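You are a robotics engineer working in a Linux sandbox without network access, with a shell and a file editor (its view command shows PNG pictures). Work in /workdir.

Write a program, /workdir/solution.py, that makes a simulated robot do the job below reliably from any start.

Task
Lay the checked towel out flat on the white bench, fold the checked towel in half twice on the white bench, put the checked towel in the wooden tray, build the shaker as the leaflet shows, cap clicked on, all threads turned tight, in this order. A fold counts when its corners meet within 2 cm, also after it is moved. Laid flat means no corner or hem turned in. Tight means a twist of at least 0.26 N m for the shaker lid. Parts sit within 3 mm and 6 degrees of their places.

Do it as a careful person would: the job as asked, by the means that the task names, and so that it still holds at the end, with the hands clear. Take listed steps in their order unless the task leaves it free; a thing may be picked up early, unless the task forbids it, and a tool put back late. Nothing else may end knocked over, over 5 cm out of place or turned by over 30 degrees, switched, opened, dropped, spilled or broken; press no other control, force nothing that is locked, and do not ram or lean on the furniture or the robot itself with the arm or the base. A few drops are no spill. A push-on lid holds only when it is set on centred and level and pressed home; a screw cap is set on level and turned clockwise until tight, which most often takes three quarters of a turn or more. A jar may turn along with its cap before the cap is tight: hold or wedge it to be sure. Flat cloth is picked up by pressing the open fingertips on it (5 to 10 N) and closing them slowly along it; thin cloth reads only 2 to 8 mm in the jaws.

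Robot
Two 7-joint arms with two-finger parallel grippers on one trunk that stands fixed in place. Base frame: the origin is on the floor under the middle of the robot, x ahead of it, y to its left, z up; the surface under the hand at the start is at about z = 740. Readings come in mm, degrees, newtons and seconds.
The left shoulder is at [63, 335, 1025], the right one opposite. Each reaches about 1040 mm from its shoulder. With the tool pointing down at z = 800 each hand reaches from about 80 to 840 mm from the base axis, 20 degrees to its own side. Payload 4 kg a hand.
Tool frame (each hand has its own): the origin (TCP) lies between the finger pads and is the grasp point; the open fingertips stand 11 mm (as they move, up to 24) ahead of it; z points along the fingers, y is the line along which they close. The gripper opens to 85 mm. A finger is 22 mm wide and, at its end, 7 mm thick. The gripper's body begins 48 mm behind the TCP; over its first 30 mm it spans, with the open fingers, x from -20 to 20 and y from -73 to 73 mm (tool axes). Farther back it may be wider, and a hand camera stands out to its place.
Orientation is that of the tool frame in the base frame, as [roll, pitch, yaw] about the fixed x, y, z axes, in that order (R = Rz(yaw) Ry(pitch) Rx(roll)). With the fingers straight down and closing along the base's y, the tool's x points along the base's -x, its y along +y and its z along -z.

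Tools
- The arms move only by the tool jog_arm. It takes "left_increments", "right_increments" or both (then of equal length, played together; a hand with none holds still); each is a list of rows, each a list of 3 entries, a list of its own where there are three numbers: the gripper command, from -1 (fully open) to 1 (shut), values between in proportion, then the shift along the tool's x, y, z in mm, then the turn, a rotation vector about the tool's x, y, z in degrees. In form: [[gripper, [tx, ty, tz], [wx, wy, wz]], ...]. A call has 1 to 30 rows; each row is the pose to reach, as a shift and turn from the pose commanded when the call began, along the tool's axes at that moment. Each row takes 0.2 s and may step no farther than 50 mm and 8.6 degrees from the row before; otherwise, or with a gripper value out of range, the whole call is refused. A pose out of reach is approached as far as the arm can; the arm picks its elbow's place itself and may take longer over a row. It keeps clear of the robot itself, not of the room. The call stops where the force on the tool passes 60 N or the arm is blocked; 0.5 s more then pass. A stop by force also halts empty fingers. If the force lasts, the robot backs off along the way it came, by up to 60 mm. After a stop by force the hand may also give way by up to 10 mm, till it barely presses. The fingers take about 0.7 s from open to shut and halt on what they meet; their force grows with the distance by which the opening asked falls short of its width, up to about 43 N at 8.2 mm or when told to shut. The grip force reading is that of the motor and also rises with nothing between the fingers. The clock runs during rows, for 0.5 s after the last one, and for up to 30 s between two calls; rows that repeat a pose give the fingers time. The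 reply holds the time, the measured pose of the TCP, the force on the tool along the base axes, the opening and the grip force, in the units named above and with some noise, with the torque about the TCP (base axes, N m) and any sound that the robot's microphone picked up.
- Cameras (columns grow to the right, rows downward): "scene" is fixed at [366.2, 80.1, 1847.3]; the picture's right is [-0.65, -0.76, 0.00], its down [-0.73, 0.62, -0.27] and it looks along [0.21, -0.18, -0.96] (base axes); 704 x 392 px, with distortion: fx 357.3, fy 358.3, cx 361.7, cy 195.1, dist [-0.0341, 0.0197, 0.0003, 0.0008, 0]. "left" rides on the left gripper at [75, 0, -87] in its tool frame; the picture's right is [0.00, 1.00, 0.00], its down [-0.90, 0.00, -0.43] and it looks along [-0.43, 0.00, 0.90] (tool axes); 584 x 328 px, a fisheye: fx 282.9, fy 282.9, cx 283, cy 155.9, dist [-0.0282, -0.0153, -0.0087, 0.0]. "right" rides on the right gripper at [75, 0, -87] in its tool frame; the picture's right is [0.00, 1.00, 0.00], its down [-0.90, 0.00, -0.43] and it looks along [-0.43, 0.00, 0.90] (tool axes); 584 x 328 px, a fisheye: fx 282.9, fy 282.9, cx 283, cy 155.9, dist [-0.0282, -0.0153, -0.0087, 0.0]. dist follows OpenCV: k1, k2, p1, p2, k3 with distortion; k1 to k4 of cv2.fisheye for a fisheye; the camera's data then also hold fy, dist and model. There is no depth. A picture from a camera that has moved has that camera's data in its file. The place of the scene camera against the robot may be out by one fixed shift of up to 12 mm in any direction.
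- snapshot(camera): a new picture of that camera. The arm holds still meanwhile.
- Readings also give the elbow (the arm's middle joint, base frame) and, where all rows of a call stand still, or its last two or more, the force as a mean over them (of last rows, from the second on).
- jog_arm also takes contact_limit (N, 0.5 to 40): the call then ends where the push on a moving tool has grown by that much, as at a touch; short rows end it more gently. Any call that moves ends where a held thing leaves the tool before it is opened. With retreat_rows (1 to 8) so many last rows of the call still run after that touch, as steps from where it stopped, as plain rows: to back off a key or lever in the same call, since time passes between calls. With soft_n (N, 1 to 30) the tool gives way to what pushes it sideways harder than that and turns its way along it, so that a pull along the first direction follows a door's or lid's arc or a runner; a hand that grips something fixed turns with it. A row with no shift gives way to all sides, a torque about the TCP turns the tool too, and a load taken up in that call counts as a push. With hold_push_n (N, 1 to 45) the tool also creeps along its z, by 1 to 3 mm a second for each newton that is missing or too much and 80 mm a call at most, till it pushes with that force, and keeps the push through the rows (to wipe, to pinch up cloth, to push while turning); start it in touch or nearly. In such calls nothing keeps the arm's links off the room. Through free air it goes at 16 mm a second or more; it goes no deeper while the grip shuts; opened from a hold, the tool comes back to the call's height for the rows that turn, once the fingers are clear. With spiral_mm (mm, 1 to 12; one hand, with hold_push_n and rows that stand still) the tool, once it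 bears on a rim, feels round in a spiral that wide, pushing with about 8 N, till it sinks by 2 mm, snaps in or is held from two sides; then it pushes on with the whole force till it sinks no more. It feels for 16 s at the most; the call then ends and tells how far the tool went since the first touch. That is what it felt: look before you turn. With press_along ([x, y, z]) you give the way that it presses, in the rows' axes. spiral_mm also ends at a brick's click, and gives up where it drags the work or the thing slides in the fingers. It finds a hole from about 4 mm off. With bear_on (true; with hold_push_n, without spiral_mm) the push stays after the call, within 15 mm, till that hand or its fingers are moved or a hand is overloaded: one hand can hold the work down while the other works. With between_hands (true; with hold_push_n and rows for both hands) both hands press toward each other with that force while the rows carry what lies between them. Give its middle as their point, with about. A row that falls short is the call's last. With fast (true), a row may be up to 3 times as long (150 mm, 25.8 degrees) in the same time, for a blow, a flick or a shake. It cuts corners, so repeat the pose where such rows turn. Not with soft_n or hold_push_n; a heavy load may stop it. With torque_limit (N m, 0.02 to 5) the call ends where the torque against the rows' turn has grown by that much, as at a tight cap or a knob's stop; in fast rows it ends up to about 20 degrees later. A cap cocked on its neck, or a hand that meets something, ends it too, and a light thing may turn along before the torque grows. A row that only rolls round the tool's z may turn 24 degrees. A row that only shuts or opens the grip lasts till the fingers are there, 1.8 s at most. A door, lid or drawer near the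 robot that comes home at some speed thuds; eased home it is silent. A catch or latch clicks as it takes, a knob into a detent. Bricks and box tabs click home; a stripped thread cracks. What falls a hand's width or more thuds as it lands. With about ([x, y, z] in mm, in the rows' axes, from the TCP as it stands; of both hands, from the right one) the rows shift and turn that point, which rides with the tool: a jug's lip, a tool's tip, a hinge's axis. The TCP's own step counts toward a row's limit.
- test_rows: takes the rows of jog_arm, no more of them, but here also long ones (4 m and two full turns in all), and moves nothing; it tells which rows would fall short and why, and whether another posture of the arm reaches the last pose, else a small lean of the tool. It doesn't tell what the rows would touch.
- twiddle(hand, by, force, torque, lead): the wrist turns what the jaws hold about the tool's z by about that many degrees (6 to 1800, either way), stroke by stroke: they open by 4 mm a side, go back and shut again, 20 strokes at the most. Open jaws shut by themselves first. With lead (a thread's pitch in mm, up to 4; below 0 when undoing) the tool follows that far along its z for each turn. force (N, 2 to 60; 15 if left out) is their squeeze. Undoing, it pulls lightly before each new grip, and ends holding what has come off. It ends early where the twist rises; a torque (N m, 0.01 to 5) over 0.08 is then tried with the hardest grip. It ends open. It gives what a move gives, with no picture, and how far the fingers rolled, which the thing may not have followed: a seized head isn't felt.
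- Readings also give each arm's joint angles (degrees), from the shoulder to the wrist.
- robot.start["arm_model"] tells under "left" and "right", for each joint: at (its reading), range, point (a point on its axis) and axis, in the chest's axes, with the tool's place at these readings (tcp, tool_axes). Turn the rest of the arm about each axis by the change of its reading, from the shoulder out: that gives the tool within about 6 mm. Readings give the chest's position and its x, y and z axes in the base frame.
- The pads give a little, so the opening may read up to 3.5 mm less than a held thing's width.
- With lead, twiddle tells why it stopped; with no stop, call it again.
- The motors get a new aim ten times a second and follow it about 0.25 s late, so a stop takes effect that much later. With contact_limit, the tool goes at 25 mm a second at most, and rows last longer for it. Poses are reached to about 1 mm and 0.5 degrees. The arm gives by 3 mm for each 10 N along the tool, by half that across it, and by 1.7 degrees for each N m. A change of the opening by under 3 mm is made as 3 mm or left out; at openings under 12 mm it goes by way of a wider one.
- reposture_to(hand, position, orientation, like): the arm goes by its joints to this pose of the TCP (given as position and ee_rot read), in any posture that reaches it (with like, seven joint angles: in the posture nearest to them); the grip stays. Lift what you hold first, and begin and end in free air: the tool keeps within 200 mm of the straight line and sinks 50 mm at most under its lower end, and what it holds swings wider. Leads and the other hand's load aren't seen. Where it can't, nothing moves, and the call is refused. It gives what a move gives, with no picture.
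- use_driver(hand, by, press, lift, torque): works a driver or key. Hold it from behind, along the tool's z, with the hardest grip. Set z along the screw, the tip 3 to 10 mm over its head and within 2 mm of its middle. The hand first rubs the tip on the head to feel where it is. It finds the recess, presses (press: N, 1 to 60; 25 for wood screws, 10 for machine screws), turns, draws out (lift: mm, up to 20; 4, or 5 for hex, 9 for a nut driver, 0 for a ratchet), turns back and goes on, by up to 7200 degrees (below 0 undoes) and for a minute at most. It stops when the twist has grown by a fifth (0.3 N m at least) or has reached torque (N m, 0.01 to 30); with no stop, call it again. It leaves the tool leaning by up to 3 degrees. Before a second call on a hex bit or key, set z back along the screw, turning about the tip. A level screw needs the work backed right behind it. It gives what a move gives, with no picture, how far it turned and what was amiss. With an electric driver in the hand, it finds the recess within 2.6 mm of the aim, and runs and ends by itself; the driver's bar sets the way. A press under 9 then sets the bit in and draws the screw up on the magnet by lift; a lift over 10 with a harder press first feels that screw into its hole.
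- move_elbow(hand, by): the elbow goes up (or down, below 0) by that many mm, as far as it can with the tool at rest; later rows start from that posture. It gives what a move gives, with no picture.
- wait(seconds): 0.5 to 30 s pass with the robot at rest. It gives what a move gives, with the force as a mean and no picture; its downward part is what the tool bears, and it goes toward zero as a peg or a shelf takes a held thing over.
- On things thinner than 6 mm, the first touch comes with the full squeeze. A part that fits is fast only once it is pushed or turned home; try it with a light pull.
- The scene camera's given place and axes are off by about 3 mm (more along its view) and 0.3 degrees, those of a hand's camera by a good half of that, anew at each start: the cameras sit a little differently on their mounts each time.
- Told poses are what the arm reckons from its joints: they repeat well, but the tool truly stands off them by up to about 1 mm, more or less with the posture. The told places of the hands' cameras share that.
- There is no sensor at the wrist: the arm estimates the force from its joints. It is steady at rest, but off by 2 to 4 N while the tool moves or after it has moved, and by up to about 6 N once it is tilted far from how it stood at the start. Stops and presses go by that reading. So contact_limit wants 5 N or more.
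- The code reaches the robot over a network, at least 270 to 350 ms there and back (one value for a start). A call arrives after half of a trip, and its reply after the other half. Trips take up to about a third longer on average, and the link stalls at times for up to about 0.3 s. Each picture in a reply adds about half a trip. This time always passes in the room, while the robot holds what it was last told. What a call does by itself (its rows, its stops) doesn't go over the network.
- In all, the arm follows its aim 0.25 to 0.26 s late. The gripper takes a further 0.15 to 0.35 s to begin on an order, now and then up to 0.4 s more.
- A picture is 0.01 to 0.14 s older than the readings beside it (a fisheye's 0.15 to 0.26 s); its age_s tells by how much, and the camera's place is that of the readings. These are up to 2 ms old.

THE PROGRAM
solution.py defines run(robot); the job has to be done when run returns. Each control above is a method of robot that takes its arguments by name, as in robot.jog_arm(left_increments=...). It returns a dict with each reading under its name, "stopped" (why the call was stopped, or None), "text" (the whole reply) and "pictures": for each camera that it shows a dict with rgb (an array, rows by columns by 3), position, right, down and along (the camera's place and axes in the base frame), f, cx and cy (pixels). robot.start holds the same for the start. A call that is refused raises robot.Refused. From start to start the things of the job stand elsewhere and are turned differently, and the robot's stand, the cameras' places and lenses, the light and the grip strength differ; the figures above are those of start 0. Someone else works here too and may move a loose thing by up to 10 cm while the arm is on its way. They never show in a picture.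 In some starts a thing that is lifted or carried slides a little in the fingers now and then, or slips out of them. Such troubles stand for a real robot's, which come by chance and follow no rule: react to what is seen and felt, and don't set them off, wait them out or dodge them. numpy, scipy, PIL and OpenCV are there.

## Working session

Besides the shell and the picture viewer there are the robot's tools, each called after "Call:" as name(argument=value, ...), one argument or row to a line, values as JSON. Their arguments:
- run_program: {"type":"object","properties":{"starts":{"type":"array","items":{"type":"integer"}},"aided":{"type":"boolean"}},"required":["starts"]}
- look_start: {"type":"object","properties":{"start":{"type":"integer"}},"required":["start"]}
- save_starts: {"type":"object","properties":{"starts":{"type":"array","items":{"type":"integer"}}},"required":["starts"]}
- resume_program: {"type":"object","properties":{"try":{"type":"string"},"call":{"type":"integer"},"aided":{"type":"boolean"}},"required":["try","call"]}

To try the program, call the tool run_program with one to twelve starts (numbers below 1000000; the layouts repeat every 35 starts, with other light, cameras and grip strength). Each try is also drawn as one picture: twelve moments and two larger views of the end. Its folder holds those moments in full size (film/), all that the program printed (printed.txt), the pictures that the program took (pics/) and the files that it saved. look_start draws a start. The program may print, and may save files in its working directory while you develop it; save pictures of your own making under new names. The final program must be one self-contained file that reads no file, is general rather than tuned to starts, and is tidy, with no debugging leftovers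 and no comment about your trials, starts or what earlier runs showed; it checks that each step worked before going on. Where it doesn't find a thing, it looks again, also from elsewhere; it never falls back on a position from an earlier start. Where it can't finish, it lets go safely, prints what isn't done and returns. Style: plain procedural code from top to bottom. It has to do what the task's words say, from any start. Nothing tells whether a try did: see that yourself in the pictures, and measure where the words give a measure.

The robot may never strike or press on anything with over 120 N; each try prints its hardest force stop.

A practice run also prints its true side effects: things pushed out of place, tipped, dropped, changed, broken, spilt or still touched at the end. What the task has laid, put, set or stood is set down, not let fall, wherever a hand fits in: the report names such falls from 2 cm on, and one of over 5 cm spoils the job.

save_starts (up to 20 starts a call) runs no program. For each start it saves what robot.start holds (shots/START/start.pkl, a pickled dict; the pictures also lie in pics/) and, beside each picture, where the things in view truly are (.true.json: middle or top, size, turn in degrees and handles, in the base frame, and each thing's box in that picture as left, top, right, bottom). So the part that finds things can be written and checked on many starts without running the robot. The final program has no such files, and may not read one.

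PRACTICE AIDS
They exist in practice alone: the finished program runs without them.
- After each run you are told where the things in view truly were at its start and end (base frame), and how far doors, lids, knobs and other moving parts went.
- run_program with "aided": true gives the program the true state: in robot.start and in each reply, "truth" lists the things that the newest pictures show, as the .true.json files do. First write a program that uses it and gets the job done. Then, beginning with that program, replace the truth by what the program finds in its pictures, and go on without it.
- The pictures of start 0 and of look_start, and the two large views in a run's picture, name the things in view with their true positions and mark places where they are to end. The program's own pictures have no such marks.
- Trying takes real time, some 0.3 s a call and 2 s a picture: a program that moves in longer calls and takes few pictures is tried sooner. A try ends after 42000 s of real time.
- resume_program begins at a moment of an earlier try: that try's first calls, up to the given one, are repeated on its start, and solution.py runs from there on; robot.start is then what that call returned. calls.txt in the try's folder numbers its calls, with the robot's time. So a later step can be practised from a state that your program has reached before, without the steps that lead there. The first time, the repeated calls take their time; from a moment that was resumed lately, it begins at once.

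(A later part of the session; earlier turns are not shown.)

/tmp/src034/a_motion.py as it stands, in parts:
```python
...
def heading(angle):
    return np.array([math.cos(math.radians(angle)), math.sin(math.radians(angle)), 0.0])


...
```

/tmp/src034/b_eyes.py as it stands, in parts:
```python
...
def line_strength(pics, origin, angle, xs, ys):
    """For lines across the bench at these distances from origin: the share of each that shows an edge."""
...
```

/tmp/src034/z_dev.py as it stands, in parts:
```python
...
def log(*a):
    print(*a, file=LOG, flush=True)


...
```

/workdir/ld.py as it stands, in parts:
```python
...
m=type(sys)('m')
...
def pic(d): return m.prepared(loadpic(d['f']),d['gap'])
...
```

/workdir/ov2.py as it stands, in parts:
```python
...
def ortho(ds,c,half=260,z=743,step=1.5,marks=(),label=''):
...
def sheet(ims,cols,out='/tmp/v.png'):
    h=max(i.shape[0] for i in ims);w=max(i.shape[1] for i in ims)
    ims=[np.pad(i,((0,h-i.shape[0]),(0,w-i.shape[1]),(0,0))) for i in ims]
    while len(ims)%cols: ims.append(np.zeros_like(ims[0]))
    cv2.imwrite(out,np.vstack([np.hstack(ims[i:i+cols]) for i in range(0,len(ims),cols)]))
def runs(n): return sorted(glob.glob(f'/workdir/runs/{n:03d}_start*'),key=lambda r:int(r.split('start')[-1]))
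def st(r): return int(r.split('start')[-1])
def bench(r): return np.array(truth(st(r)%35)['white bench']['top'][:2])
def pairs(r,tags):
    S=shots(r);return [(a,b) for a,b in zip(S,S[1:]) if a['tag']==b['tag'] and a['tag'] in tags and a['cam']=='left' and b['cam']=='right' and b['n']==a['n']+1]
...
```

View /tmp/v.png

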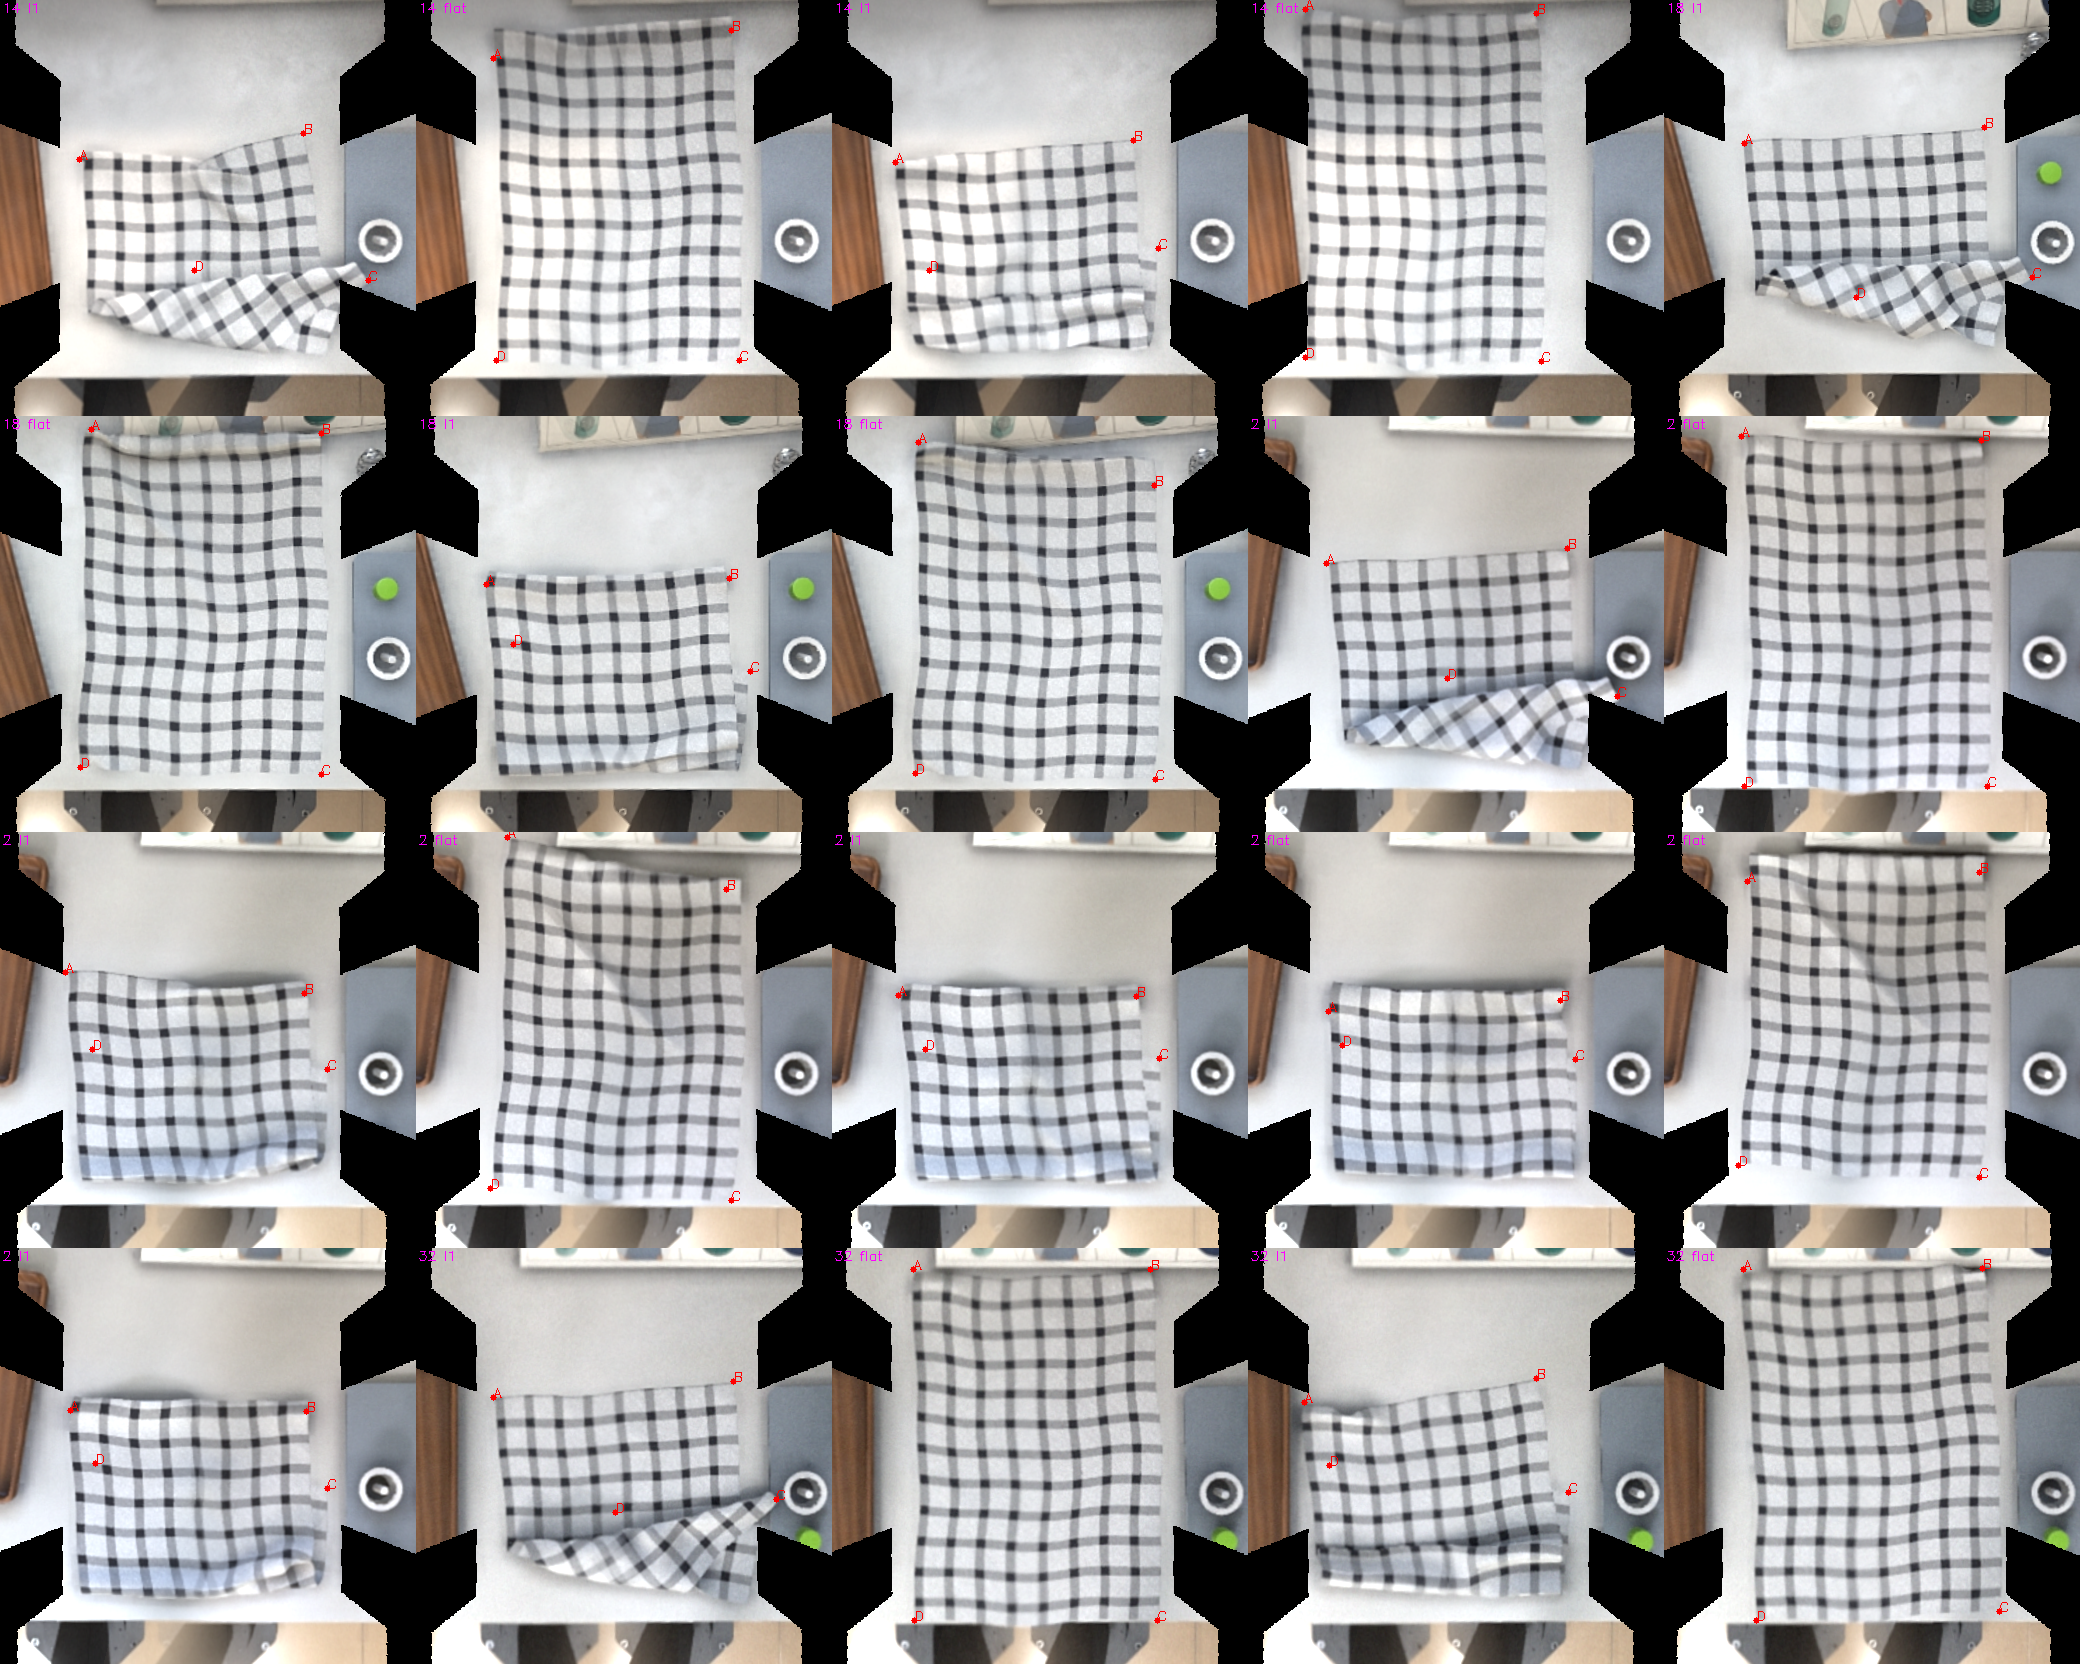

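```bash
cd /workdir && for r in runs/03[1-4]_start*; do [ -f $r/log.txt ] && echo "$(basename $r) $(grep -m1 '>> rows' $r/log.txt | cut -c12-) $(grep -m1 '>> scene' $r/log.txt | cut -c13-50) $(grep -m1 -h 'TW l1' $r/log.txt | cut -c12-)"; done; sed -n '/^def leaflet_foot/,$p' src/b_eyes.py; sed -n '1,95p' src/d_shaker.py
```

```text
031_start0  [0 0 0 0 0 0 0 0 0 0] [0. 0. 0. 0. 0. 0. 0. 0.]  [540. -94.] 331.0 [772, 813] (array([  [[633, 54, 741], [638, -244, 741], [439, -309, 749], [478, -88, 741]] 0.56 777.0
031_start1  [0 0 0 0 0 0 0 0 0 0] [0. 0. 0. 0. 0. 0. 0. 0.]  [593. -99.] 382.9 [839, 806] (array([  [[682, 60, 741], [700, -250, 744], [507, -316, 761], [532, -91, 741]] 0.57 781.0
031_start11  [0 0 0 0 0 0 0 0 0 0] [0. 0. 0. 0. 0. 0. 0. 0.]  [ 490. -192.] 282.4 [725, 717] (array  [[600, -44, 741], [607, -357, 741], [417, -413, 754], [393, -188, 741]] 0.6 767.0
031_start12  [0 0 0 0 0 0 0 0 0 0] [0. 0. 0. 0. 0. 0. 0. 0.]  [541. -96.] 330.3 [774, 733] (array([  [[642, 59, 741], [650, -252, 741], [452, -309, 751], [477, -89, 741]] 0.58 768.0
031_start16  [0 0 0 0 0 0 0 0 0 0] [0. 0. 0. 0. 0. 0. 0. 0.]  [ 539. -145.] 330.1 [757, 757] (array  [[623, 12, 741], [636, -298, 741], [463, -359, 767], [471, -142, 741]] 0.57 769.0
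031_start17  [0 0 0 0 0 0 0 0 0 0] [0. 0. 0. 0. 0. 0. 0. 0.]  [ 437. -195.] 228.9 [670, 686] (array  [[545, -44, 741], [549, -356, 741], [355, -410, 751], [372, -191, 741]] 0.58 767.0
031_start22  [0 0 0 0 0 0 0 0 0 0] [0. 0. 0. 0. 0. 0. 0. 0.]  [ 548. -119.] 328.9 [808, 808] (array  [[642, 29, 743], [644, -277, 741], [442, -339, 750], [338, -94, 741]] 0.58 781.0
031_start24   [ 492. -150.] 282.5 [728, 695] (array 
031_start3   [591. -99.] 383.4 [820, 837] (array([ 
031_start30  [0 0 0 0 0 0 0 0 0 0] [0. 0. 0. 0. 0. 0. 0. 0.]  [440. -95.] 232.3 [660, 635] (array([  [[545, 60, 741], [559, -253, 741], [368, -315, 754], [331, -85, 741]] 0.59 766.0
031_start8   [588. -96.] 379.3 [821, 796] (array([ 
031_start9  [0 0 0 0 0 0 0 0 0 0] [0. 0. 0. 0. 0. 0. 0. 0.]  [ 492. -202.] 281.3 [700, 692] (array  [[594, -43, 741], [606, -355, 741], [422, -421, 760], [427, -198, 741]] 0.59 764.0
032_start10  [0 0 0 0 0 0 0 0 0 0] [0. 0. 0. 0. 0. 0. 0. 0.]  [ 490. -100.] 278.2 [728, 679] (array  [[574, 62, 741], [593, -239, 741], [407, -319, 759], [418, -94, 741]] 0.59 769.0
032_start14  [0 0 0 0 0 0 0 0 0 0] [0. 0. 0. 0. 0. 0. 0. 0.]  [489. -95.] 279.3 [754, 746] (array([  [[592, 42, 741], [592, -245, 741], [413, -315, 764], [424, -90, 741]] 0.55 766.0
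032_start17  [0 0 0 0 0 0 0 0 0 0] [0. 0. 0. 0. 0. 0. 0. 0.]  [ 438. -195.] 228.9 [670, 686] (array  [[538, -43, 741], [539, -353, 741], [364, -410, 767], [370, -191, 741]] 0.6 768.0
032_start18  [0 0 0 0 0 0 0 0 0 0] [0. 0. 0. 0. 0. 0. 0. 0.]  [589. -46.] 382.1 [942, 942] (array([  [[686, 110, 742], [704, -201, 741], [506, -262, 749], [492, -37, 741]] 0.58 774.0
032_start2  [0 0 0 0 0 0 0 0 0 0] [0. 0. 0. 0. 0. 0. 0. 0.]  [ 590. -200.] 382.5 [833, 842] (array  [[688, -47, 742], [691, -355, 744], [510, -419, 762], [527, -192, 741]] 0.58 766.0
032_start20  [0 0 0 0 0 0 0 0 0 0] [0. 0. 0. 0. 0. 0. 0. 0.]  [ 447. -151.] 230.1 [647, 663] (array  [[543, -1, 741], [554, -315, 741], [365, -365, 762], [357, -152, 741]] 0.58 779.0
032_start21  [0 0 0 0 0 0 0 0 0 0] [0. 0. 0. 0. 0. 0. 0. 0.]  [ 539. -144.] 328.3 [772, 821] (array  [[639, 4, 742], [637, -302, 741], [440, -360, 750], [468, -141, 741]] 0.57 776.0
032_start23  [0 0 0 0 0 0 0 0 0 0] [0. 0. 0. 0. 0. 0. 0. 0.]  [ 537. -198.] 329.7 [797, 805] (array  [[638, -45, 741], [653, -333, 741], [459, -408, 757], [419, -173, 741]] 0.53 775.0
032_start25  [0 0 0 0 0 0 0 0 0 0] [0. 0. 0. 0. 0. 0. 0. 0.]  [ 593. -144.] 382.2 [831, 856] (array  [[689, 10, 742], [708, -303, 741], [521, -361, 752], [532, -142, 741]] 0.6 768.0
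032_start27  [0 0 0 0 0 0 0 0 0 0] [0. 0. 0. 0. 0. 0. 0. 0.]  [592. -49.] 381.0 [836, 844] (array([  [[689, 106, 741], [701, -206, 741], [512, -263, 758], [526, -45, 741]] 0.59 766.0
032_start30  [0 0 0 0 0 0 0 0 0 0] [0. 0. 0. 0. 0. 0. 0. 0.]  [440. -97.] 231.5 [651, 651] (array([  [[546, 56, 741], [559, -257, 741], [369, -316, 755], [274, -66, 741]] 0.58 776.0
032_start9  [0 0 0 0 0 0 0 0 0 0] [0. 0. 0. 0. 0. 0. 0. 0.]  [ 492. -202.] 281.7 [703, 695] (array  [[595, -46, 741], [605, -358, 741], [422, -421, 758], [432, -195, 741]] 0.59 766.0
033_start10  [8 8 8 8 5 2 0 0 0 0 0] [34 34 34 32 34 36 36 32]  [488. -96.] 278.3 [726, 677] (array([  [[583, 70, 741], [593, -241, 741], [403, -297, 752], [420, -81, 741]] 0.58 768.0
033_start11  [8 8 8 8 5 1 0 0 0 0 0] [32 34 34 32 34 38 36 34]  [ 490. -192.] 282.4 [725, 717] (array  [[594, -35, 741], [603, -347, 741], [413, -404, 749], [391, -174, 741]] 0.58 765.0
033_start13   [487. -99.] 281.5 [712, 745] (array([ 
033_start16   [ 539. -145.] 330.3 [757, 757] (array 
033_start17  [8 8 8 8 4 1 0 0 0 0 0] [32 36 36 34 32 34 36 32]  [ 437. -199.] 228.9 [670, 686] (array  [[533, -31, 741], [549, -342, 741], [361, -410, 753], [369, -189, 741]] 0.58 764.0
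033_start18  [8 8 8 8 4 1 0 0 0 0 0] [34 32 34 32 36 36 34 34]  [589. -46.] 382.3 [942, 942] (array([  [[698, 116, 741], [707, -194, 742], [512, -259, 749], [539, -34, 741]] 0.6 767.0
033_start20  [8 8 8 8 4 1 0 0 0 0 0] [34 34 34 32 34 36 34 34]  [ 444. -146.] 230.0 [647, 663] (array  [[542, 11, 741], [556, -303, 741], [365, -358, 752], [344, -129, 741]] 0.58 774.0
033_start21  [8 8 8 8 5 1 0 0 0 0 0] [34 36 36 34 32 34 34 34]  [ 539. -147.] 328.3 [770, 819] (array  [[643, 15, 742], [651, -296, 741], [454, -357, 749], [472, -133, 741]] 0.6 764.0
033_start23  [7 8 8 8 3 1 0 0 0 0 0] [34 32 26  8  8 16 14 14]  [ 537. -198.] 329.5 [890, 890] (array  [[612, -41, 741], [638, -338, 741], [471, -409, 766], [471, -186, 741]] 0.53 776.0
033_start27  [8 8 8 8 6 3 0 0 0 0 0] [32 34 34 34 34 36 34 32]  [591. -50.] 380.9 [838, 846] (array([  [[690, 116, 741], [704, -193, 741], [507, -254, 749], [476, -29, 741]] 0.58 777.0
033_start29   [590. -50.] 380.2 [833, 858] (array([ 
033_start3   [591. -99.] 383.5 [820, 837] (array([ 
034_start10  [8 8 8 8 6 4 2 0 0 0 0] [32 34 32 26 34 38 36 34]  [488. -96.] 278.2 [726, 677] (array([  [[590, 60, 742], [586, -244, 741], [389, -301, 753], [419, -79, 741]] 0.56 775.0
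034_start14  [6 8 8 8 7 5 2 0 0 0 0] [34 24 14  8  8 14 14 14]  [489. -95.] 278.9 [754, 746] (array([  [[563, 67, 741], [597, -224, 741], [405, -309, 752], [419, -83, 741]] 0.56 766.0
034_start17  [8 8 8 8 4 2 0 0 0 0 0] [34 36 34 32 24 20 34 34]  [ 438. -195.] 228.9 [670, 686] (array  [[499, -18, 741], [533, -316, 741], [372, -400, 751], [358, -184, 741]] 0.54 773.0
034_start18  [8 8 8 8 6 1 0 0 0 0 0] [32 32 34 32 34 36 34 34]  [591. -50.] 382.1 [942, 942] (array([  [[684, 116, 741], [705, -196, 741], [509, -259, 749], [483, -30, 741]] 0.56 777.0
034_start2  [8 8 8 8 6 2 0 0 0 0 0] [34 32 32 32 34 36 34 32]  [ 590. -200.] 382.5 [833, 842] (array  [[678, -32, 741], [698, -345, 741], [505, -410, 754], [529, -189, 741]] 0.59 765.0
034_start20  [8 8 8 8 7 2 0 0 0 0 0] [34 34 34 32 34 38 34 34]  [ 447. -151.] 230.1 [643, 667] (array  [[542, 12, 741], [559, -302, 741], [373, -362, 749], [334, -138, 741]] 0.59 768.0
034_start21  [8 8 8 8 6 2 0 0 0 0 0] [34 36 36  8 34 34 36 34]  [ 538. -146.] 328.0 [769, 819] (array  [[646, 8, 742], [644, -289, 741], [450, -355, 750], [470, -135, 741]] 0.58 774.0
034_start23  [8 8 8 8 4 4 2 0 0 0 0] [32 34 34 32 34 36 34 32]  [ 537. -197.] 329.1 [889, 889] (array  [[642, -40, 742], [639, -347, 741], [442, -401, 749], [470, -183, 741]] 0.59 771.0
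034_start25  [8 8 8 8 3 1 0 0 0 0 0] [34 34 36 34 34 36 34 32]  [ 593. -144.] 382.1 [831, 856] (array  [[685, 23, 741], [705, -287, 743], [519, -352, 751], [529, -136, 741]] 0.59 771.0
034_start30  [8 8 8 8 5 2 0 0 0 0 0] [32 34 34 32 34 36 36 34]  [439. -94.] 231.1 [650, 650] (array([  [[547, 63, 741], [559, -251, 741], [361, -303, 752], [336, -80, 742]] 0.58 772.0
034_start32  [8 8 8 8 3 0 0 0 0 0 0] [32 34 36 34 32 34 36 32]  [589. -49.] 381.0 [836, 836] (array([  [[676, 119, 741], [696, -192, 741], [543, -248, 753], [526, -39, 741]] 0.57 774.0
034_start9  [8 8 8 8 6 1 0 0 0 0 0] [34 34 34 34 34 36 36 34]  [ 492. -201.] 281.5 [703, 694] (array  [[594, -36, 741], [602, -347, 741], [415, -409, 753], [439, -187, 741]] 0.59 766.0
def leaflet_foot(pics, y, near, far):
    """The first long edge behind the work: a function that gives its x at any y."""
    xs = np.arange(near, far, 2.0)
    turns = np.arange(-24, 25, 1.5)
    share = np.array([line_strength(pics, (0, y) + heading(0)[:2] * near, a, xs - near, np.arange(-150, 151, 5.0)) for a in turns])
    if share.max() < 0.55:
        return lambda at: far + 0 * at
    best = share.max(1).argmax()
    x = xs[np.flatnonzero(share[best] > 0.5 * share.max())[0]]
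    a = math.radians(turns[best])
    return lambda at: near + (x - near) / math.cos(a) - math.tan(a) * (at - y)


def tray_pose(pics, centre, edge):
    """The middle of the tray and the heading of its long side."""
    points = grid(centre, 360, TOP + 20, 4.0)
    likes = np.array([sample(pic, points, hue(pic, "tray")) for pic in pics])
    seen = np.isfinite(likes) & (points[..., 0] > edge + 15)
    like = np.where(seen, 2 * likes - 1, 0).sum(0) / np.maximum(seen.sum(0), 1)
    plate = grid((0, 0), 200, 0, 4.0)
    best = (0,)
    for angle in np.arange(-45, 45, 1.5):
        out = np.maximum(abs(plate @ heading(angle)) - 145, abs(plate @ heading(angle + 90)) - 110)
        kernel = np.clip(-out / 2, -1, 1) * (out < 16) * np.where(out < -16, 0.3, 1)
        score = cv2.filter2D(np.float32(like), -1, np.float32(kernel / abs(kernel).sum()), borderType=cv2.BORDER_CONSTANT)
        i, j = np.unravel_index(score.argmax(), score.shape)
        best = max(best, (score[i, j], angle, i, j))
    return (points[best[2:]][:2], best[1]) if best[0] > 0.3 else None


def hem_reach(pics, cells):
    """How far the stripes run on beyond the far row of squares, column by column."""
    reach = []
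    for column in range(8):
        p, u, w = check_at(cells, 0, column)
        points = np.array([[np.r_[p + u * k + w * s, TOP + 3] for s in range(-16, 17, 2)] for k in range(10, 46, 2)])
        pic = max(pics, key=lambda q: (np.isfinite(sample(q, points)).sum(), -np.linalg.norm(q["position"][:2] - p)))
        grey = sample(pic, points).mean(-1)
        sides = grey[:, -3:].mean(1) if column < 7 else grey[:, :3].mean(1)
        ended = grey[:, 5:12].min(1) > 0.8 * np.minimum(sides, grey[:, :3].mean(1))
        reach.append(8 + 2 * np.argmax(np.r_[ended, True]))
    return np.array(reach)


def end_check(pic, guess, along, across, slack=6):
    """The square near guess that lies farthest along and across."""
    dots = [p for p in dark_checks(pic, TOP + 4) if np.linalg.norm(p - guess) < 125]
    paired = [p for p in dots if np.linalg.norm(p - guess) < 75
              and any(abs(np.linalg.norm(p - q) - PITCH) < slack and (p - q) @ along > 30 for q in dots)]
    return max(paired, key=lambda p: p @ (along + across), default=None)


# ---------------------------------------------------------------- the shaker's parts

# Width in the jaws, opening to come down with, radius; over the part's foot: where the fingertips meet something, where they hold.
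PARTS = {"strainer": (9.3, 24, 27, 22, 24), "ball": (39, 60, 21, 0, 5), "ring": (60, 80, 32, 0, 1.5),
         "lid": (60.5, 80, 32, 0, 5), "cap": (26.7, 48, 15, 0, 6)}
# Height of a part's foot over the bench when it has been set on, how much more means that it stands on a rim, spirals to try then.
SEATS = {"strainer": (129, 8, (5, 8)), "ring": (124.5, 14, ()), "lid": (143, 3, (5,)), "cap": (157.5, 7, (5, 8))}
RIM = 151  # height of the bottle's mouth
# Where the right hand looks over the parts: ahead of the bench's edge, to the left of the towel's middle, pitch.
LOOKOUTS = ((160, -223, 0), (290, -263, -20), (130, -70, 0), (320, -90, -10), (90, -330, 0))

loose = {}  # the parts still to be put in, and where they were last seen


def open_bench(name):
    """A test for the points where this part may lie."""
    taken = [(loose["strainer"], 35)] if name == "ball" and loose.get("strainer") is not None else []
    if scene.get("held"):
        taken += [(scene["work"] + [0, y], radius) for y, radius in ((0, 45), (70, 80), (150, 90))]
    taken += [(p, 22) for p in scene["outline"][::60]]
    rim = tray_rim(-50, 600)

    def test(points):
        x, y = points[..., 0], points[..., 1]
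        far = np.maximum(scene["foot"](y) + 10, scene["edge"] + 410) if name in PARTS else scene["edge"] + 450
        good = (x > scene["edge"] - 5) & (x < far) & (y < rim - 10)
        for (a, b), radius in taken:
            good &= (x - a) ** 2 + (y - b) ** 2 > radius ** 2
        return good
    return test


def note_parts(pics):
    centre = np.array([scene["edge"] + 215, scene["middle"][1] - 170])
    for name in loose:
        test = open_bench(name)
        place, score = max((spot(pic, name, centre, 330, allowed=test) for pic in pics), key=lambda found: found[1])
        loose[name] = place if score >= 1 else None
        log("    >> seen", name, place.round(), round(float(score), 1))  #dev
    if not scene.get("held"):
        scene["bottle"] = bottle_pose(pics, centre, 330, open_bench("bottle"))
        log("    >> seen bottle", scene["bottle"])  #dev


def fly(p, yaw=0, tilt=UPRIGHT):
    """Takes the empty right hand to a place, over the top of everything."""
    r = lean("right", p, yaw, tilt)
    if np.linalg.norm((p - pos("right"))[:2]) > 130 or np.linalg.norm(turn_vector(r @ rot("right").T)) > 25:
        if pos("right")[2] < TOP + 215:
            move("right", np.r_[pos("right")[:2], TOP + 230])
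        above = np.r_[p[:2], max(p[2], TOP + 230)]
        swing("right", above, lean("right", above, yaw, tilt))
    move("right", p, r, 85)


def survey(wanted=None):
    """Looks over the parts from two places, and from more as long as the wanted one is not seen."""
    pics = []
    for x, y, pitch in LOOKOUTS:
        fly(np.array([scene["edge"] + x, scene["middle"][1] + y, TOP + 270]), 0, (0, pitch, 0))
        mark("survey")  #dev
        pics.append(snap("right"))
        if len(pics) >= 2:
            note_parts(pics)
            if wanted is None or dict(loose, bottle=scene["bottle"])[wanted] is not None:
                return pics
    raise Trouble(f"the {wanted} was not found")


def locate(name):
    """Looks at a part from right above it, and gives that picture."""
    for _ in range(6):
        if loose[name] is None:
            survey(name)
        guess = loose[name]
        if scene.get("held") and np.linalg.norm(guess - scene["work"]) < 110:
            step_aside(guess)
        fly(np.r_[guess, TOP + 190])
        mark("close " + name)  #dev
        pic = snap("right")
        place, score = spot(pic, name, guess, 110, allowed=open_bench(name))
        log("    >> close", name, (place - scene["bias"]).round(1), round(float(score), 1))  #dev
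        loose[name] = place - scene["bias"] if score >= 1 else None
        if score >= 1 and np.linalg.norm(place - guess) < 25:
            return pic
    raise Trouble(f"the {name} was not found")


def obstacles(but):
    """What stands about on the bench, as (place, radius, top)."""
    things = [(place, PARTS[name][2] + 22 * (name == "ring"), TOP + 48) for name, place in loose.items() if place is not None and name != but]
    if scene["bottle"] and but != "bottle":
        middle, tilt, _ = scene["bottle"]
```

```bash
cd /workdir && cat ov2.py; cat > /tmp/d2.py <<'E'
import sys,os;sys.path.insert(0,'/workdir')
from ov2 import *
ims=[]
for s in (18,23,2,14):
    r=f'/workdir/runs/034_start{s}';b=bench(r)
    P=pairs(r,['start'])
    a,c=P[0]
    ims.append(ortho([a],b+[50,-310],220,741,1.0,label=f"{s} L"));ims.append(ortho([c],b+[50,-310],220,741,1.0,label=f"{s} R"))
sheet(ims,4)
E
python3 /tmp/d2.py
```

```text
from ld import *
def ortho(ds,c,half=260,z=743,step=1.5,marks=(),label=''):
    pts=m.grid(c,half,z,step);ims=[];ws=[]
    for d in ds:
        p=pic(d);im=m.sample(p,pts);dist=np.linalg.norm(pts[...,:2]-p['position'][:2],axis=-1)
        ims.append(np.nan_to_num(im));ws.append(np.isfinite(im).all(-1)/(1+(dist/100)**8))
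    ws=np.array(ws)+1e-12;im=(np.array(ims)*ws[...,None]).sum(0)/ws.sum(0)[...,None]
    im=np.ascontiguousarray(np.uint8(np.clip(im*220,0,255))[::-1,::-1,::-1]);n=im.shape[0]
    px=lambda q:(int(round(n-1-(q[1]-c[1]+half)/step)),int(round(n-1-(q[0]-c[0]+half)/step)))
    d=ds[-1]
    if 'T' in d:
        for q,t in zip(d['T'],'ABCD'): cv2.circle(im,px(q),3,(0,0,255),-1);cv2.putText(im,t,px(q),0,0.45,(0,0,255),1)
    for q,col in marks: cv2.drawMarker(im,px(q),col,cv2.MARKER_CROSS,8,1)
    cv2.putText(im,label,(2,12),0,0.45,(255,0,255),1)
    return im
def sheet(ims,cols,out='/tmp/v.png'):
    h=max(i.shape[0] for i in ims);w=max(i.shape[1] for i in ims)
    ims=[np.pad(i,((0,h-i.shape[0]),(0,w-i.shape[1]),(0,0))) for i in ims]
    while len(ims)%cols: ims.append(np.zeros_like(ims[0]))
    cv2.imwrite(out,np.vstack([np.hstack(ims[i:i+cols]) for i in range(0,len(ims),cols)]))
def runs(n): return sorted(glob.glob(f'/workdir/runs/{n:03d}_start*'),key=lambda r:int(r.split('start')[-1]))
def st(r): return int(r.split('start')[-1])
def bench(r): return np.array(truth(st(r)%35)['white bench']['top'][:2])
def pairs(r,tags):
    S=shots(r);return [(a,b) for a,b in zip(S,S[1:]) if a['tag']==b['tag'] and a['tag'] in tags and a['cam']=='left' and b['cam']=='right' and b['n']==a['n']+1]
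def oldpair(r,tag):
    import ds
    I=ds.items(r);k=[i for i,d in enumerate(I) if d['tag']==tag]
    return (I[k[0]-1],I[k[0]]) if k else None
```

View /tmp/v.png

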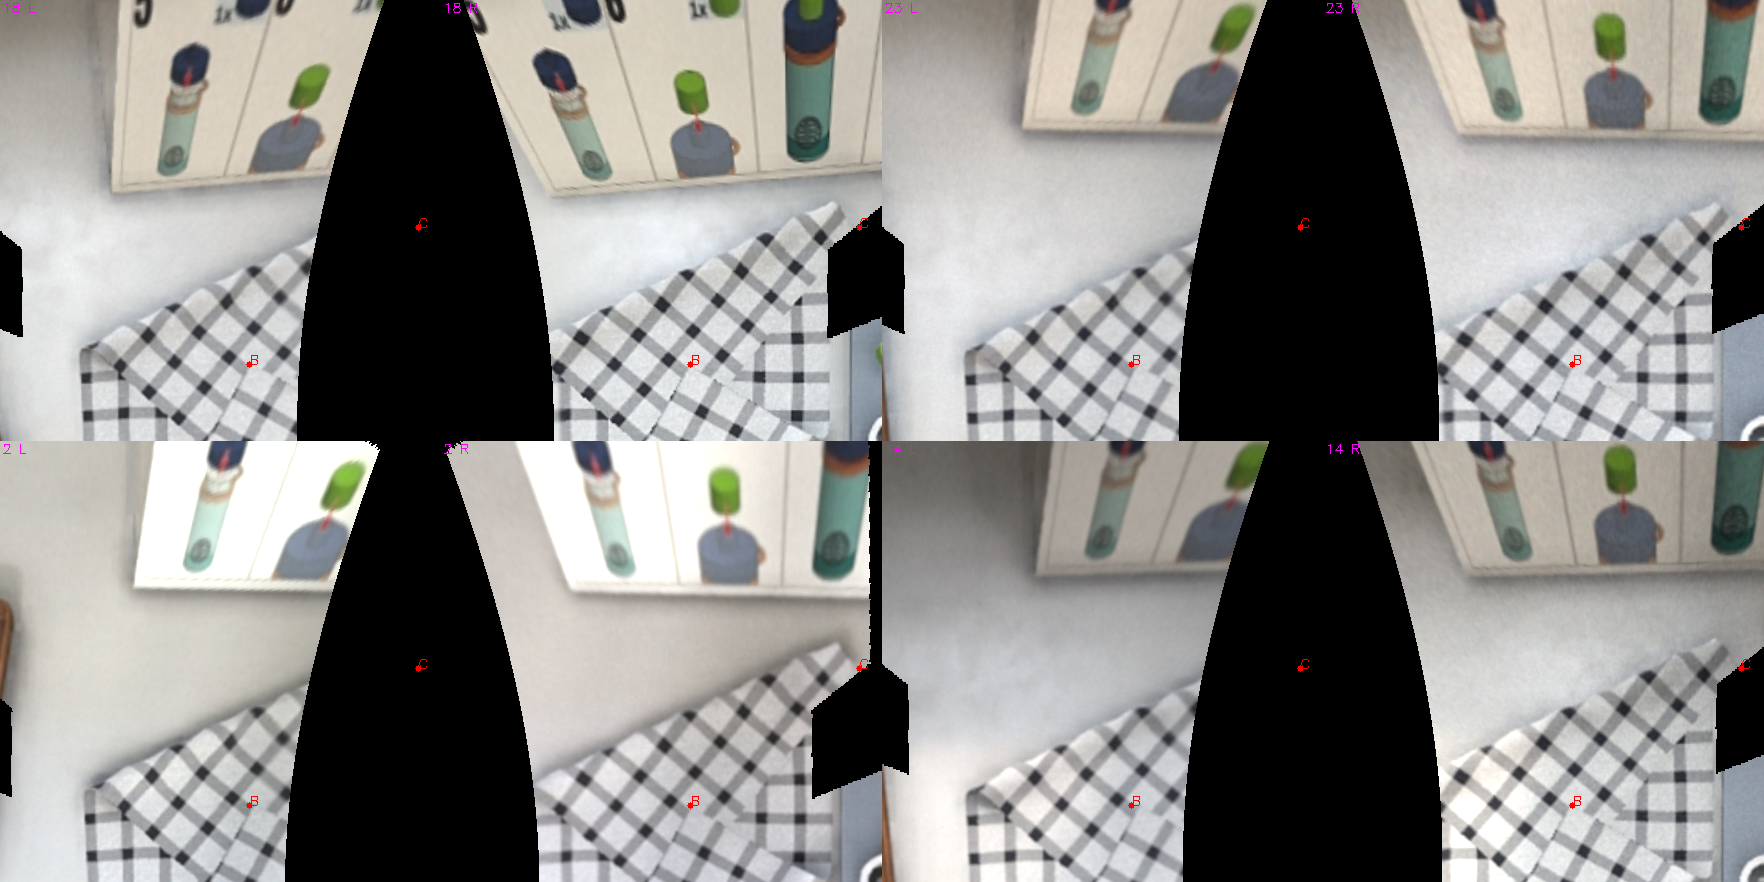

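```bash
cd /workdir && cat ld.py | head -40; cat > /tmp/d3.py <<'E'
import sys,os;sys.path.insert(0,'/workdir')
from ov2 import *
for n in (30,31,32,33,34):
  for r in runs(n):
    if not os.path.exists(r+'/log.txt'): continue
    P=pairs(r,['start'])
    if not P: continue
    b=bench(r);edge=b[0]-350;y=b[1]-306
    L=[l for l in open(r+'/log.txt') if '>> scene' in l]
    pics=[pic(d) for d in P[-1]]
    near,far=edge+385,edge+560
    xs = np.arange(near, far, 2.0);turns = np.arange(-24, 25, 1.5)
    share = np.array([m.line_strength(pics, (0, y) + m.heading(0)[:2] * near, a, xs - near, np.arange(-150, 151, 5.0)) for a in turns])
    best = share.max(1).argmax();x = xs[np.flatnonzero(share[best] > 0.5 * share.max())[0]]
    k=np.flatnonzero(share[best] > 0.5 * share.max())[0]
    print(n,st(r),round(share.max(),2),turns[best],x-edge,'bg',round(np.median(share[best][:max(k-3,1)]),2))
E
python3 /tmp/d3.py | sort -k2n,2 -k1n,1 | awk '{printf "%s | ", $0; if(NR%3==0) print ""}'; echo; for r in 033_start23 034_start14 034_start17 034_start23 032_start14 034_start9 034_start25 034_start32; do echo "== $r"; grep -E "shake_out|lay_back" runs/$r/log.txt | head -0; awk '/STEP laying/{f=1} /TW l1/{exit} f' runs/$r/log.txt | grep -E "pinch|clamp|sweep" | tail -14 | cut -d' ' -f1,4-16 | grep -E "." | awk 'NR<=14' | sed -n '1,14p' | tail -12 | head -6; done
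```

```text
import sys,os,importlib.util,glob,re,json,warnings,numpy as np,cv2
sys.path.insert(0,'/workdir');warnings.simplefilter('ignore')
from lib0 import loadpic,truth
from mont import mont
m=type(sys)('m')
exec(''.join(open('/workdir/src/'+f).read() for f in('a_motion.py','b_eyes.py','c_towel.py','d_shaker.py')),m.__dict__)
m.log=lambda *a:None;m.mark=lambda t:None
def shots(run):
    fs=sorted(glob.glob(run+'/pics/*.png'))[3:];out=[]
    for l in open(run+'/log.txt'):
        k=re.match(r'(\d+) snap (\w+) (\S+) (.*)',l)
        if k:
            if len(out)>=len(fs): break
            out.append(dict(f=fs[len(out)],n=int(k[1]),cam=k[2],gap=float(k[3]),tag=k[4].strip(),at={},run=run))
        k=re.match(r'\s+TW .* (\[\[.*\]\]) (\S+) (\S+)',l)
        if k: out[-1].update(T=np.array(json.loads(k[1])),open=float(k[2]),top=float(k[3]))
        k=re.match(r'\s+AT (\w+) (\[.*?\]) (\S+) (\S+) (\[.*?\])',l)
        if k: out[-1]['at'][k[1]]=(np.array(json.loads(k[2])),float(k[3]),float(k[4]),json.loads(k[5]))
        k=re.match(r'\s+TR (\[.*?\]) (\S+)',l)
        if k: out[-1]['tray']=(np.array(json.loads(k[1])),float(k[2]))
    return out
def pic(d): return m.prepared(loadpic(d['f']),d['gap'])
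def tagged(run,tag): return [d for d in shots(run) if d['tag']==tag]
30 0 0.71 -7.5 463.0 bg 0.12 | 31 0 0.71 -7.5 463.0 bg 0.11 | 30 1 0.75 6.0 441.0 bg 0.09 | 
31 1 0.74 6.0 441.0 bg 0.1 | 32 2 0.76 -1.5 457.0 bg 0.08 | 34 2 0.72 -1.5 457.0 bg 0.08 | 
30 3 0.64 -3.0 449.0 bg 0.11 | 31 3 0.63 -3.0 449.0 bg 0.12 | 33 3 0.65 -3.0 449.0 bg 0.11 | 
30 8 0.58 4.5 429.0 bg 0.08 | 31 8 0.56 4.5 429.0 bg 0.08 | 30 9 0.97 1.5 417.0 bg 0.15 | 
31 9 0.97 1.5 417.0 bg 0.14 | 32 9 0.95 1.5 417.0 bg 0.15 | 34 9 0.96 1.5 417.0 bg 0.15 | 
32 10 0.64 9.0 423.0 bg 0.06 | 33 10 0.66 9.0 423.0 bg 0.06 | 34 10 0.65 9.0 423.0 bg 0.06 | 
30 11 0.85 1.5 441.0 bg 0.14 | 31 11 0.85 1.5 441.0 bg 0.13 | 33 11 0.85 1.5 441.0 bg 0.14 | 
30 12 0.88 7.5 423.0 bg 0.09 | 31 12 0.87 7.5 423.0 bg 0.09 | 33 13 0.8 -6.0 447.0 bg 0.11 | 
32 14 0.63 1.5 471.0 bg 0.09 | 34 14 0.63 1.5 469.0 bg 0.09 | 30 16 0.75 0.0 427.0 bg 0.12 | 
31 16 0.74 0.0 427.0 bg 0.11 | 33 16 0.75 0.0 427.0 bg 0.11 | 30 17 0.93 -3.0 447.0 bg 0.14 | 
31 17 0.93 -3.0 447.0 bg 0.14 | 32 17 0.94 -3.0 447.0 bg 0.14 | 33 17 0.95 -3.0 449.0 bg 0.13 | 
34 17 0.94 -3.0 447.0 bg 0.14 | 32 18 0.5 9.0 413.0 bg 0.05 | 33 18 0.5 4.5 417.0 bg 0.07 | 
34 18 0.51 4.5 417.0 bg 0.07 | 32 20 0.99 -3.0 427.0 bg 0.15 | 33 20 0.99 -3.0 425.0 bg 0.14 | 
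34 20 0.98 -4.5 427.0 bg 0.15 | 32 21 0.86 -9.0 465.0 bg 0.12 | 33 21 0.85 -9.0 463.0 bg 0.12 | 
34 21 0.89 -7.5 463.0 bg 0.12 | 30 22 0.82 0.0 477.0 bg 0.11 | 31 22 0.81 0.0 477.0 bg 0.1 | 
32 23 0.55 -1.5 471.0 bg 0.07 | 33 23 0.55 0.0 469.0 bg 0.07 | 34 23 0.55 1.5 469.0 bg 0.07 | 
31 24 0.85 6.0 431.0 bg 0.13 | 32 25 0.76 -4.5 463.0 bg 0.13 | 34 25 0.75 -4.5 463.0 bg 0.13 | 
32 27 0.98 -1.5 461.0 bg 0.12 | 33 27 0.98 -1.5 461.0 bg 0.13 | 30 29 0.97 -4.5 465.0 bg 0.11 | 
33 29 0.97 -4.5 465.0 bg 0.11 | 30 30 0.62 0.0 419.0 bg 0.1 | 31 30 0.62 4.5 417.0 bg 0.08 | 
32 30 0.67 0.0 419.0 bg 0.11 | 34 30 0.7 0.0 419.0 bg 0.11 | 34 32 0.93 0.0 455.0 bg 0.1 | 

== 033_start23
20 r [618.6, -355.2, 768.5] [180, 0, 90] F [0.9, 0.6, 1.5] gap 50.4
21 l [581.0, -77.6, 765.9] [180, 0, -90] F [-1.2, -2.0, 9.8] gap 12.5
21 r [621.2, -354.8, 766.4] [-180, 0, 90] F [-0.8, 1.5, 9.4] gap 12.5
22 l [581.9, -76.7, 765.8] [-180, 0, -90] F [1.0, -2.7, 5.2] gap 4.8
22 r [621.7, -354.6, 766.4] [180, 0, 90] F [2.3, 0.5, 5.4] gap 2.4
23 l [580.7, -75.4, 766.0] [-180, 0, -90] F [1.1, -2.6, 4.7] gap 3.1
== 034_start14
20 l [531.7, 23.0, 768.2] [-180, 0, -90] F [1.5, -0.9, 0.2] gap 50.4
20 r [572.1, -255.5, 768.1] [180, 0, 90] F [-0.2, -2.3, 0.5] gap 50.4
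21 l [531.9, 21.6, 765.9] [180, 0, -90] F [0.1, 0.6, 7.3] gap 12.8
21 r [572.9, -255.3, 765.4] [180, 0, 90] F [-0.7, -2.5, 7.3] gap 11.6
22 l [532.1, 22.4, 767.2] [-180, 0, -90] F [-0.6, -0.9, 4.4] gap 3.6
22 r [573.2, -254.9, 765.4] [180, 0, 90] F [0.0, -2.2, 3.3] gap 2.4
== 034_start17
23 l [477.2, -76.7, 768.3] [-180, 0, -90] F [1.2, -0.4, 0.4] gap 50.4
23 r [518.9, -354.9, 768.6] [180, 0, 90] F [-1.1, -0.1, 1.7] gap 50.4
24 l [479.9, -78.4, 765.9] [-180, -1, -90] F [2.3, -0.1, 8.7] gap 12.0
24 r [520.1, -354.9, 765.6] [180, 0, 90] F [-3.7, 0.0, 7.7] gap 11.7
25 l [479.1, -78.2, 765.7] [180, 0, -90] F [2.4, -0.1, 5.1] gap 3.3
25 r [519.5, -354.5, 766.0] [-180, 0, 90] F [-0.7, 1.1, 2.6] gap 2.4
== 034_start23
20 l [581.1, -76.0, 767.3] [-180, 0, -90] F [1.9, -2.5, 1.7] gap 50.4
20 r [618.9, -355.7, 768.6] [-180, 0, 90] F [0.2, -0.4, 0.2] gap 50.4
21 l [583.7, -76.1, 766.2] [-180, 0, -90] F [2.9, -2.4, 7.6] gap 12.0
21 r [620.6, -354.9, 766.7] [-180, 0, 90] F [0.8, 0.2, 8.0] gap 12.0
22 l [581.1, -76.1, 765.9] [-180, 0, -90] F [1.3, -2.0, 5.1] gap 3.1
22 r [619.3, -355.5, 766.7] [180, 0, 90] F [0.8, 1.3, 3.4] gap 2.4
== 032_start14
20 r [572.1, -255.7, 768.7] [180, 0, 90] F [0.4, -2.1, 0.9] gap 50.4
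21 l [533.7, 21.9, 766.9] [-180, 0, -90] F [1.6, -0.6, 6.2] gap 12.0
21 r [572.4, -254.9, 765.5] [180, 0, 90] F [-1.1, -2.5, 7.2] gap 12.0
22 l [531.6, 22.1, 767.0] [-180, 0, -90] F [1.8, -1.1, 3.3] gap 4.8
22 r [571.7, -255.7, 765.5] [180, 0, 90] F [-0.8, -2.4, 2.8] gap 2.4
23 l [531.3, 22.6, 766.8] [180, 0, -90] F [1.0, -1.7, 1.4] gap 2.8
== 034_start9
21 l [532.8, -75.5, 768.4] [-180, 0, -90] F [-0.1, 0.0, 0.3] gap 50.3
21 r [570.3, -359.7, 768.5] [-180, 0, 90] F [-0.3, -1.4, 0.6] gap 50.3
22 l [532.0, -77.1, 766.2] [180, 0, -90] F [-3.2, -0.6, 7.5] gap 11.7
22 r [572.6, -359.7, 765.7] [180, 0, 90] F [0.3, -0.8, 5.9] gap 11.3
23 l [533.6, -76.0, 766.0] [180, 0, -90] F [-0.3, 0.6, 3.4] gap 2.7
23 r [572.0, -359.7, 765.8] [-180, 0, 90] F [0.9, -0.3, 3.7] gap 2.3
== 034_start25
30 l [636.7, -24.1, 769.4] [180, 0, -90] F [0.5, 0.9, -0.4] gap 50.4
30 r [673.0, -305.4, 768.1] [180, 0, 90] F [0.9, -0.1, 1.2] gap 50.4
31 l [637.3, -25.5, 765.6] [-180, 0, -90] F [-2.5, 0.2, 7.5] gap 11.2
31 r [675.3, -305.9, 766.6] [180, 0, 90] F [1.0, -0.9, 7.5] gap 10.4
32 l [637.8, -25.1, 765.5] [-180, 0, -90] F [-0.3, -0.3, 4.8] gap 2.8
32 r [673.9, -305.7, 766.6] [180, 0, 90] F [1.1, -0.8, 3.3] gap 2.4
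== 034_start32
20 r [670.9, -207.7, 769.1] [-180, 0, 90] F [1.5, -0.2, -0.7] gap 50.4
21 l [632.0, 73.1, 765.4] [-180, 0, -90] F [0.2, -2.3, 5.6] gap 13.0
21 r [673.3, -207.3, 765.5] [180, 0, 90] F [1.0, 2.1, 6.5] gap 10.8
22 l [630.4, 73.5, 765.6] [180, 0, -90] F [0.1, -2.4, 1.9] gap 4.7
22 r [672.6, -207.1, 765.5] [180, 0, 90] F [4.6, -0.6, 4.5] gap 2.5
23 l [630.0, 73.9, 765.6] [180, 0, -90] F [-0.5, -1.9, 1.3] gap 3.2
```

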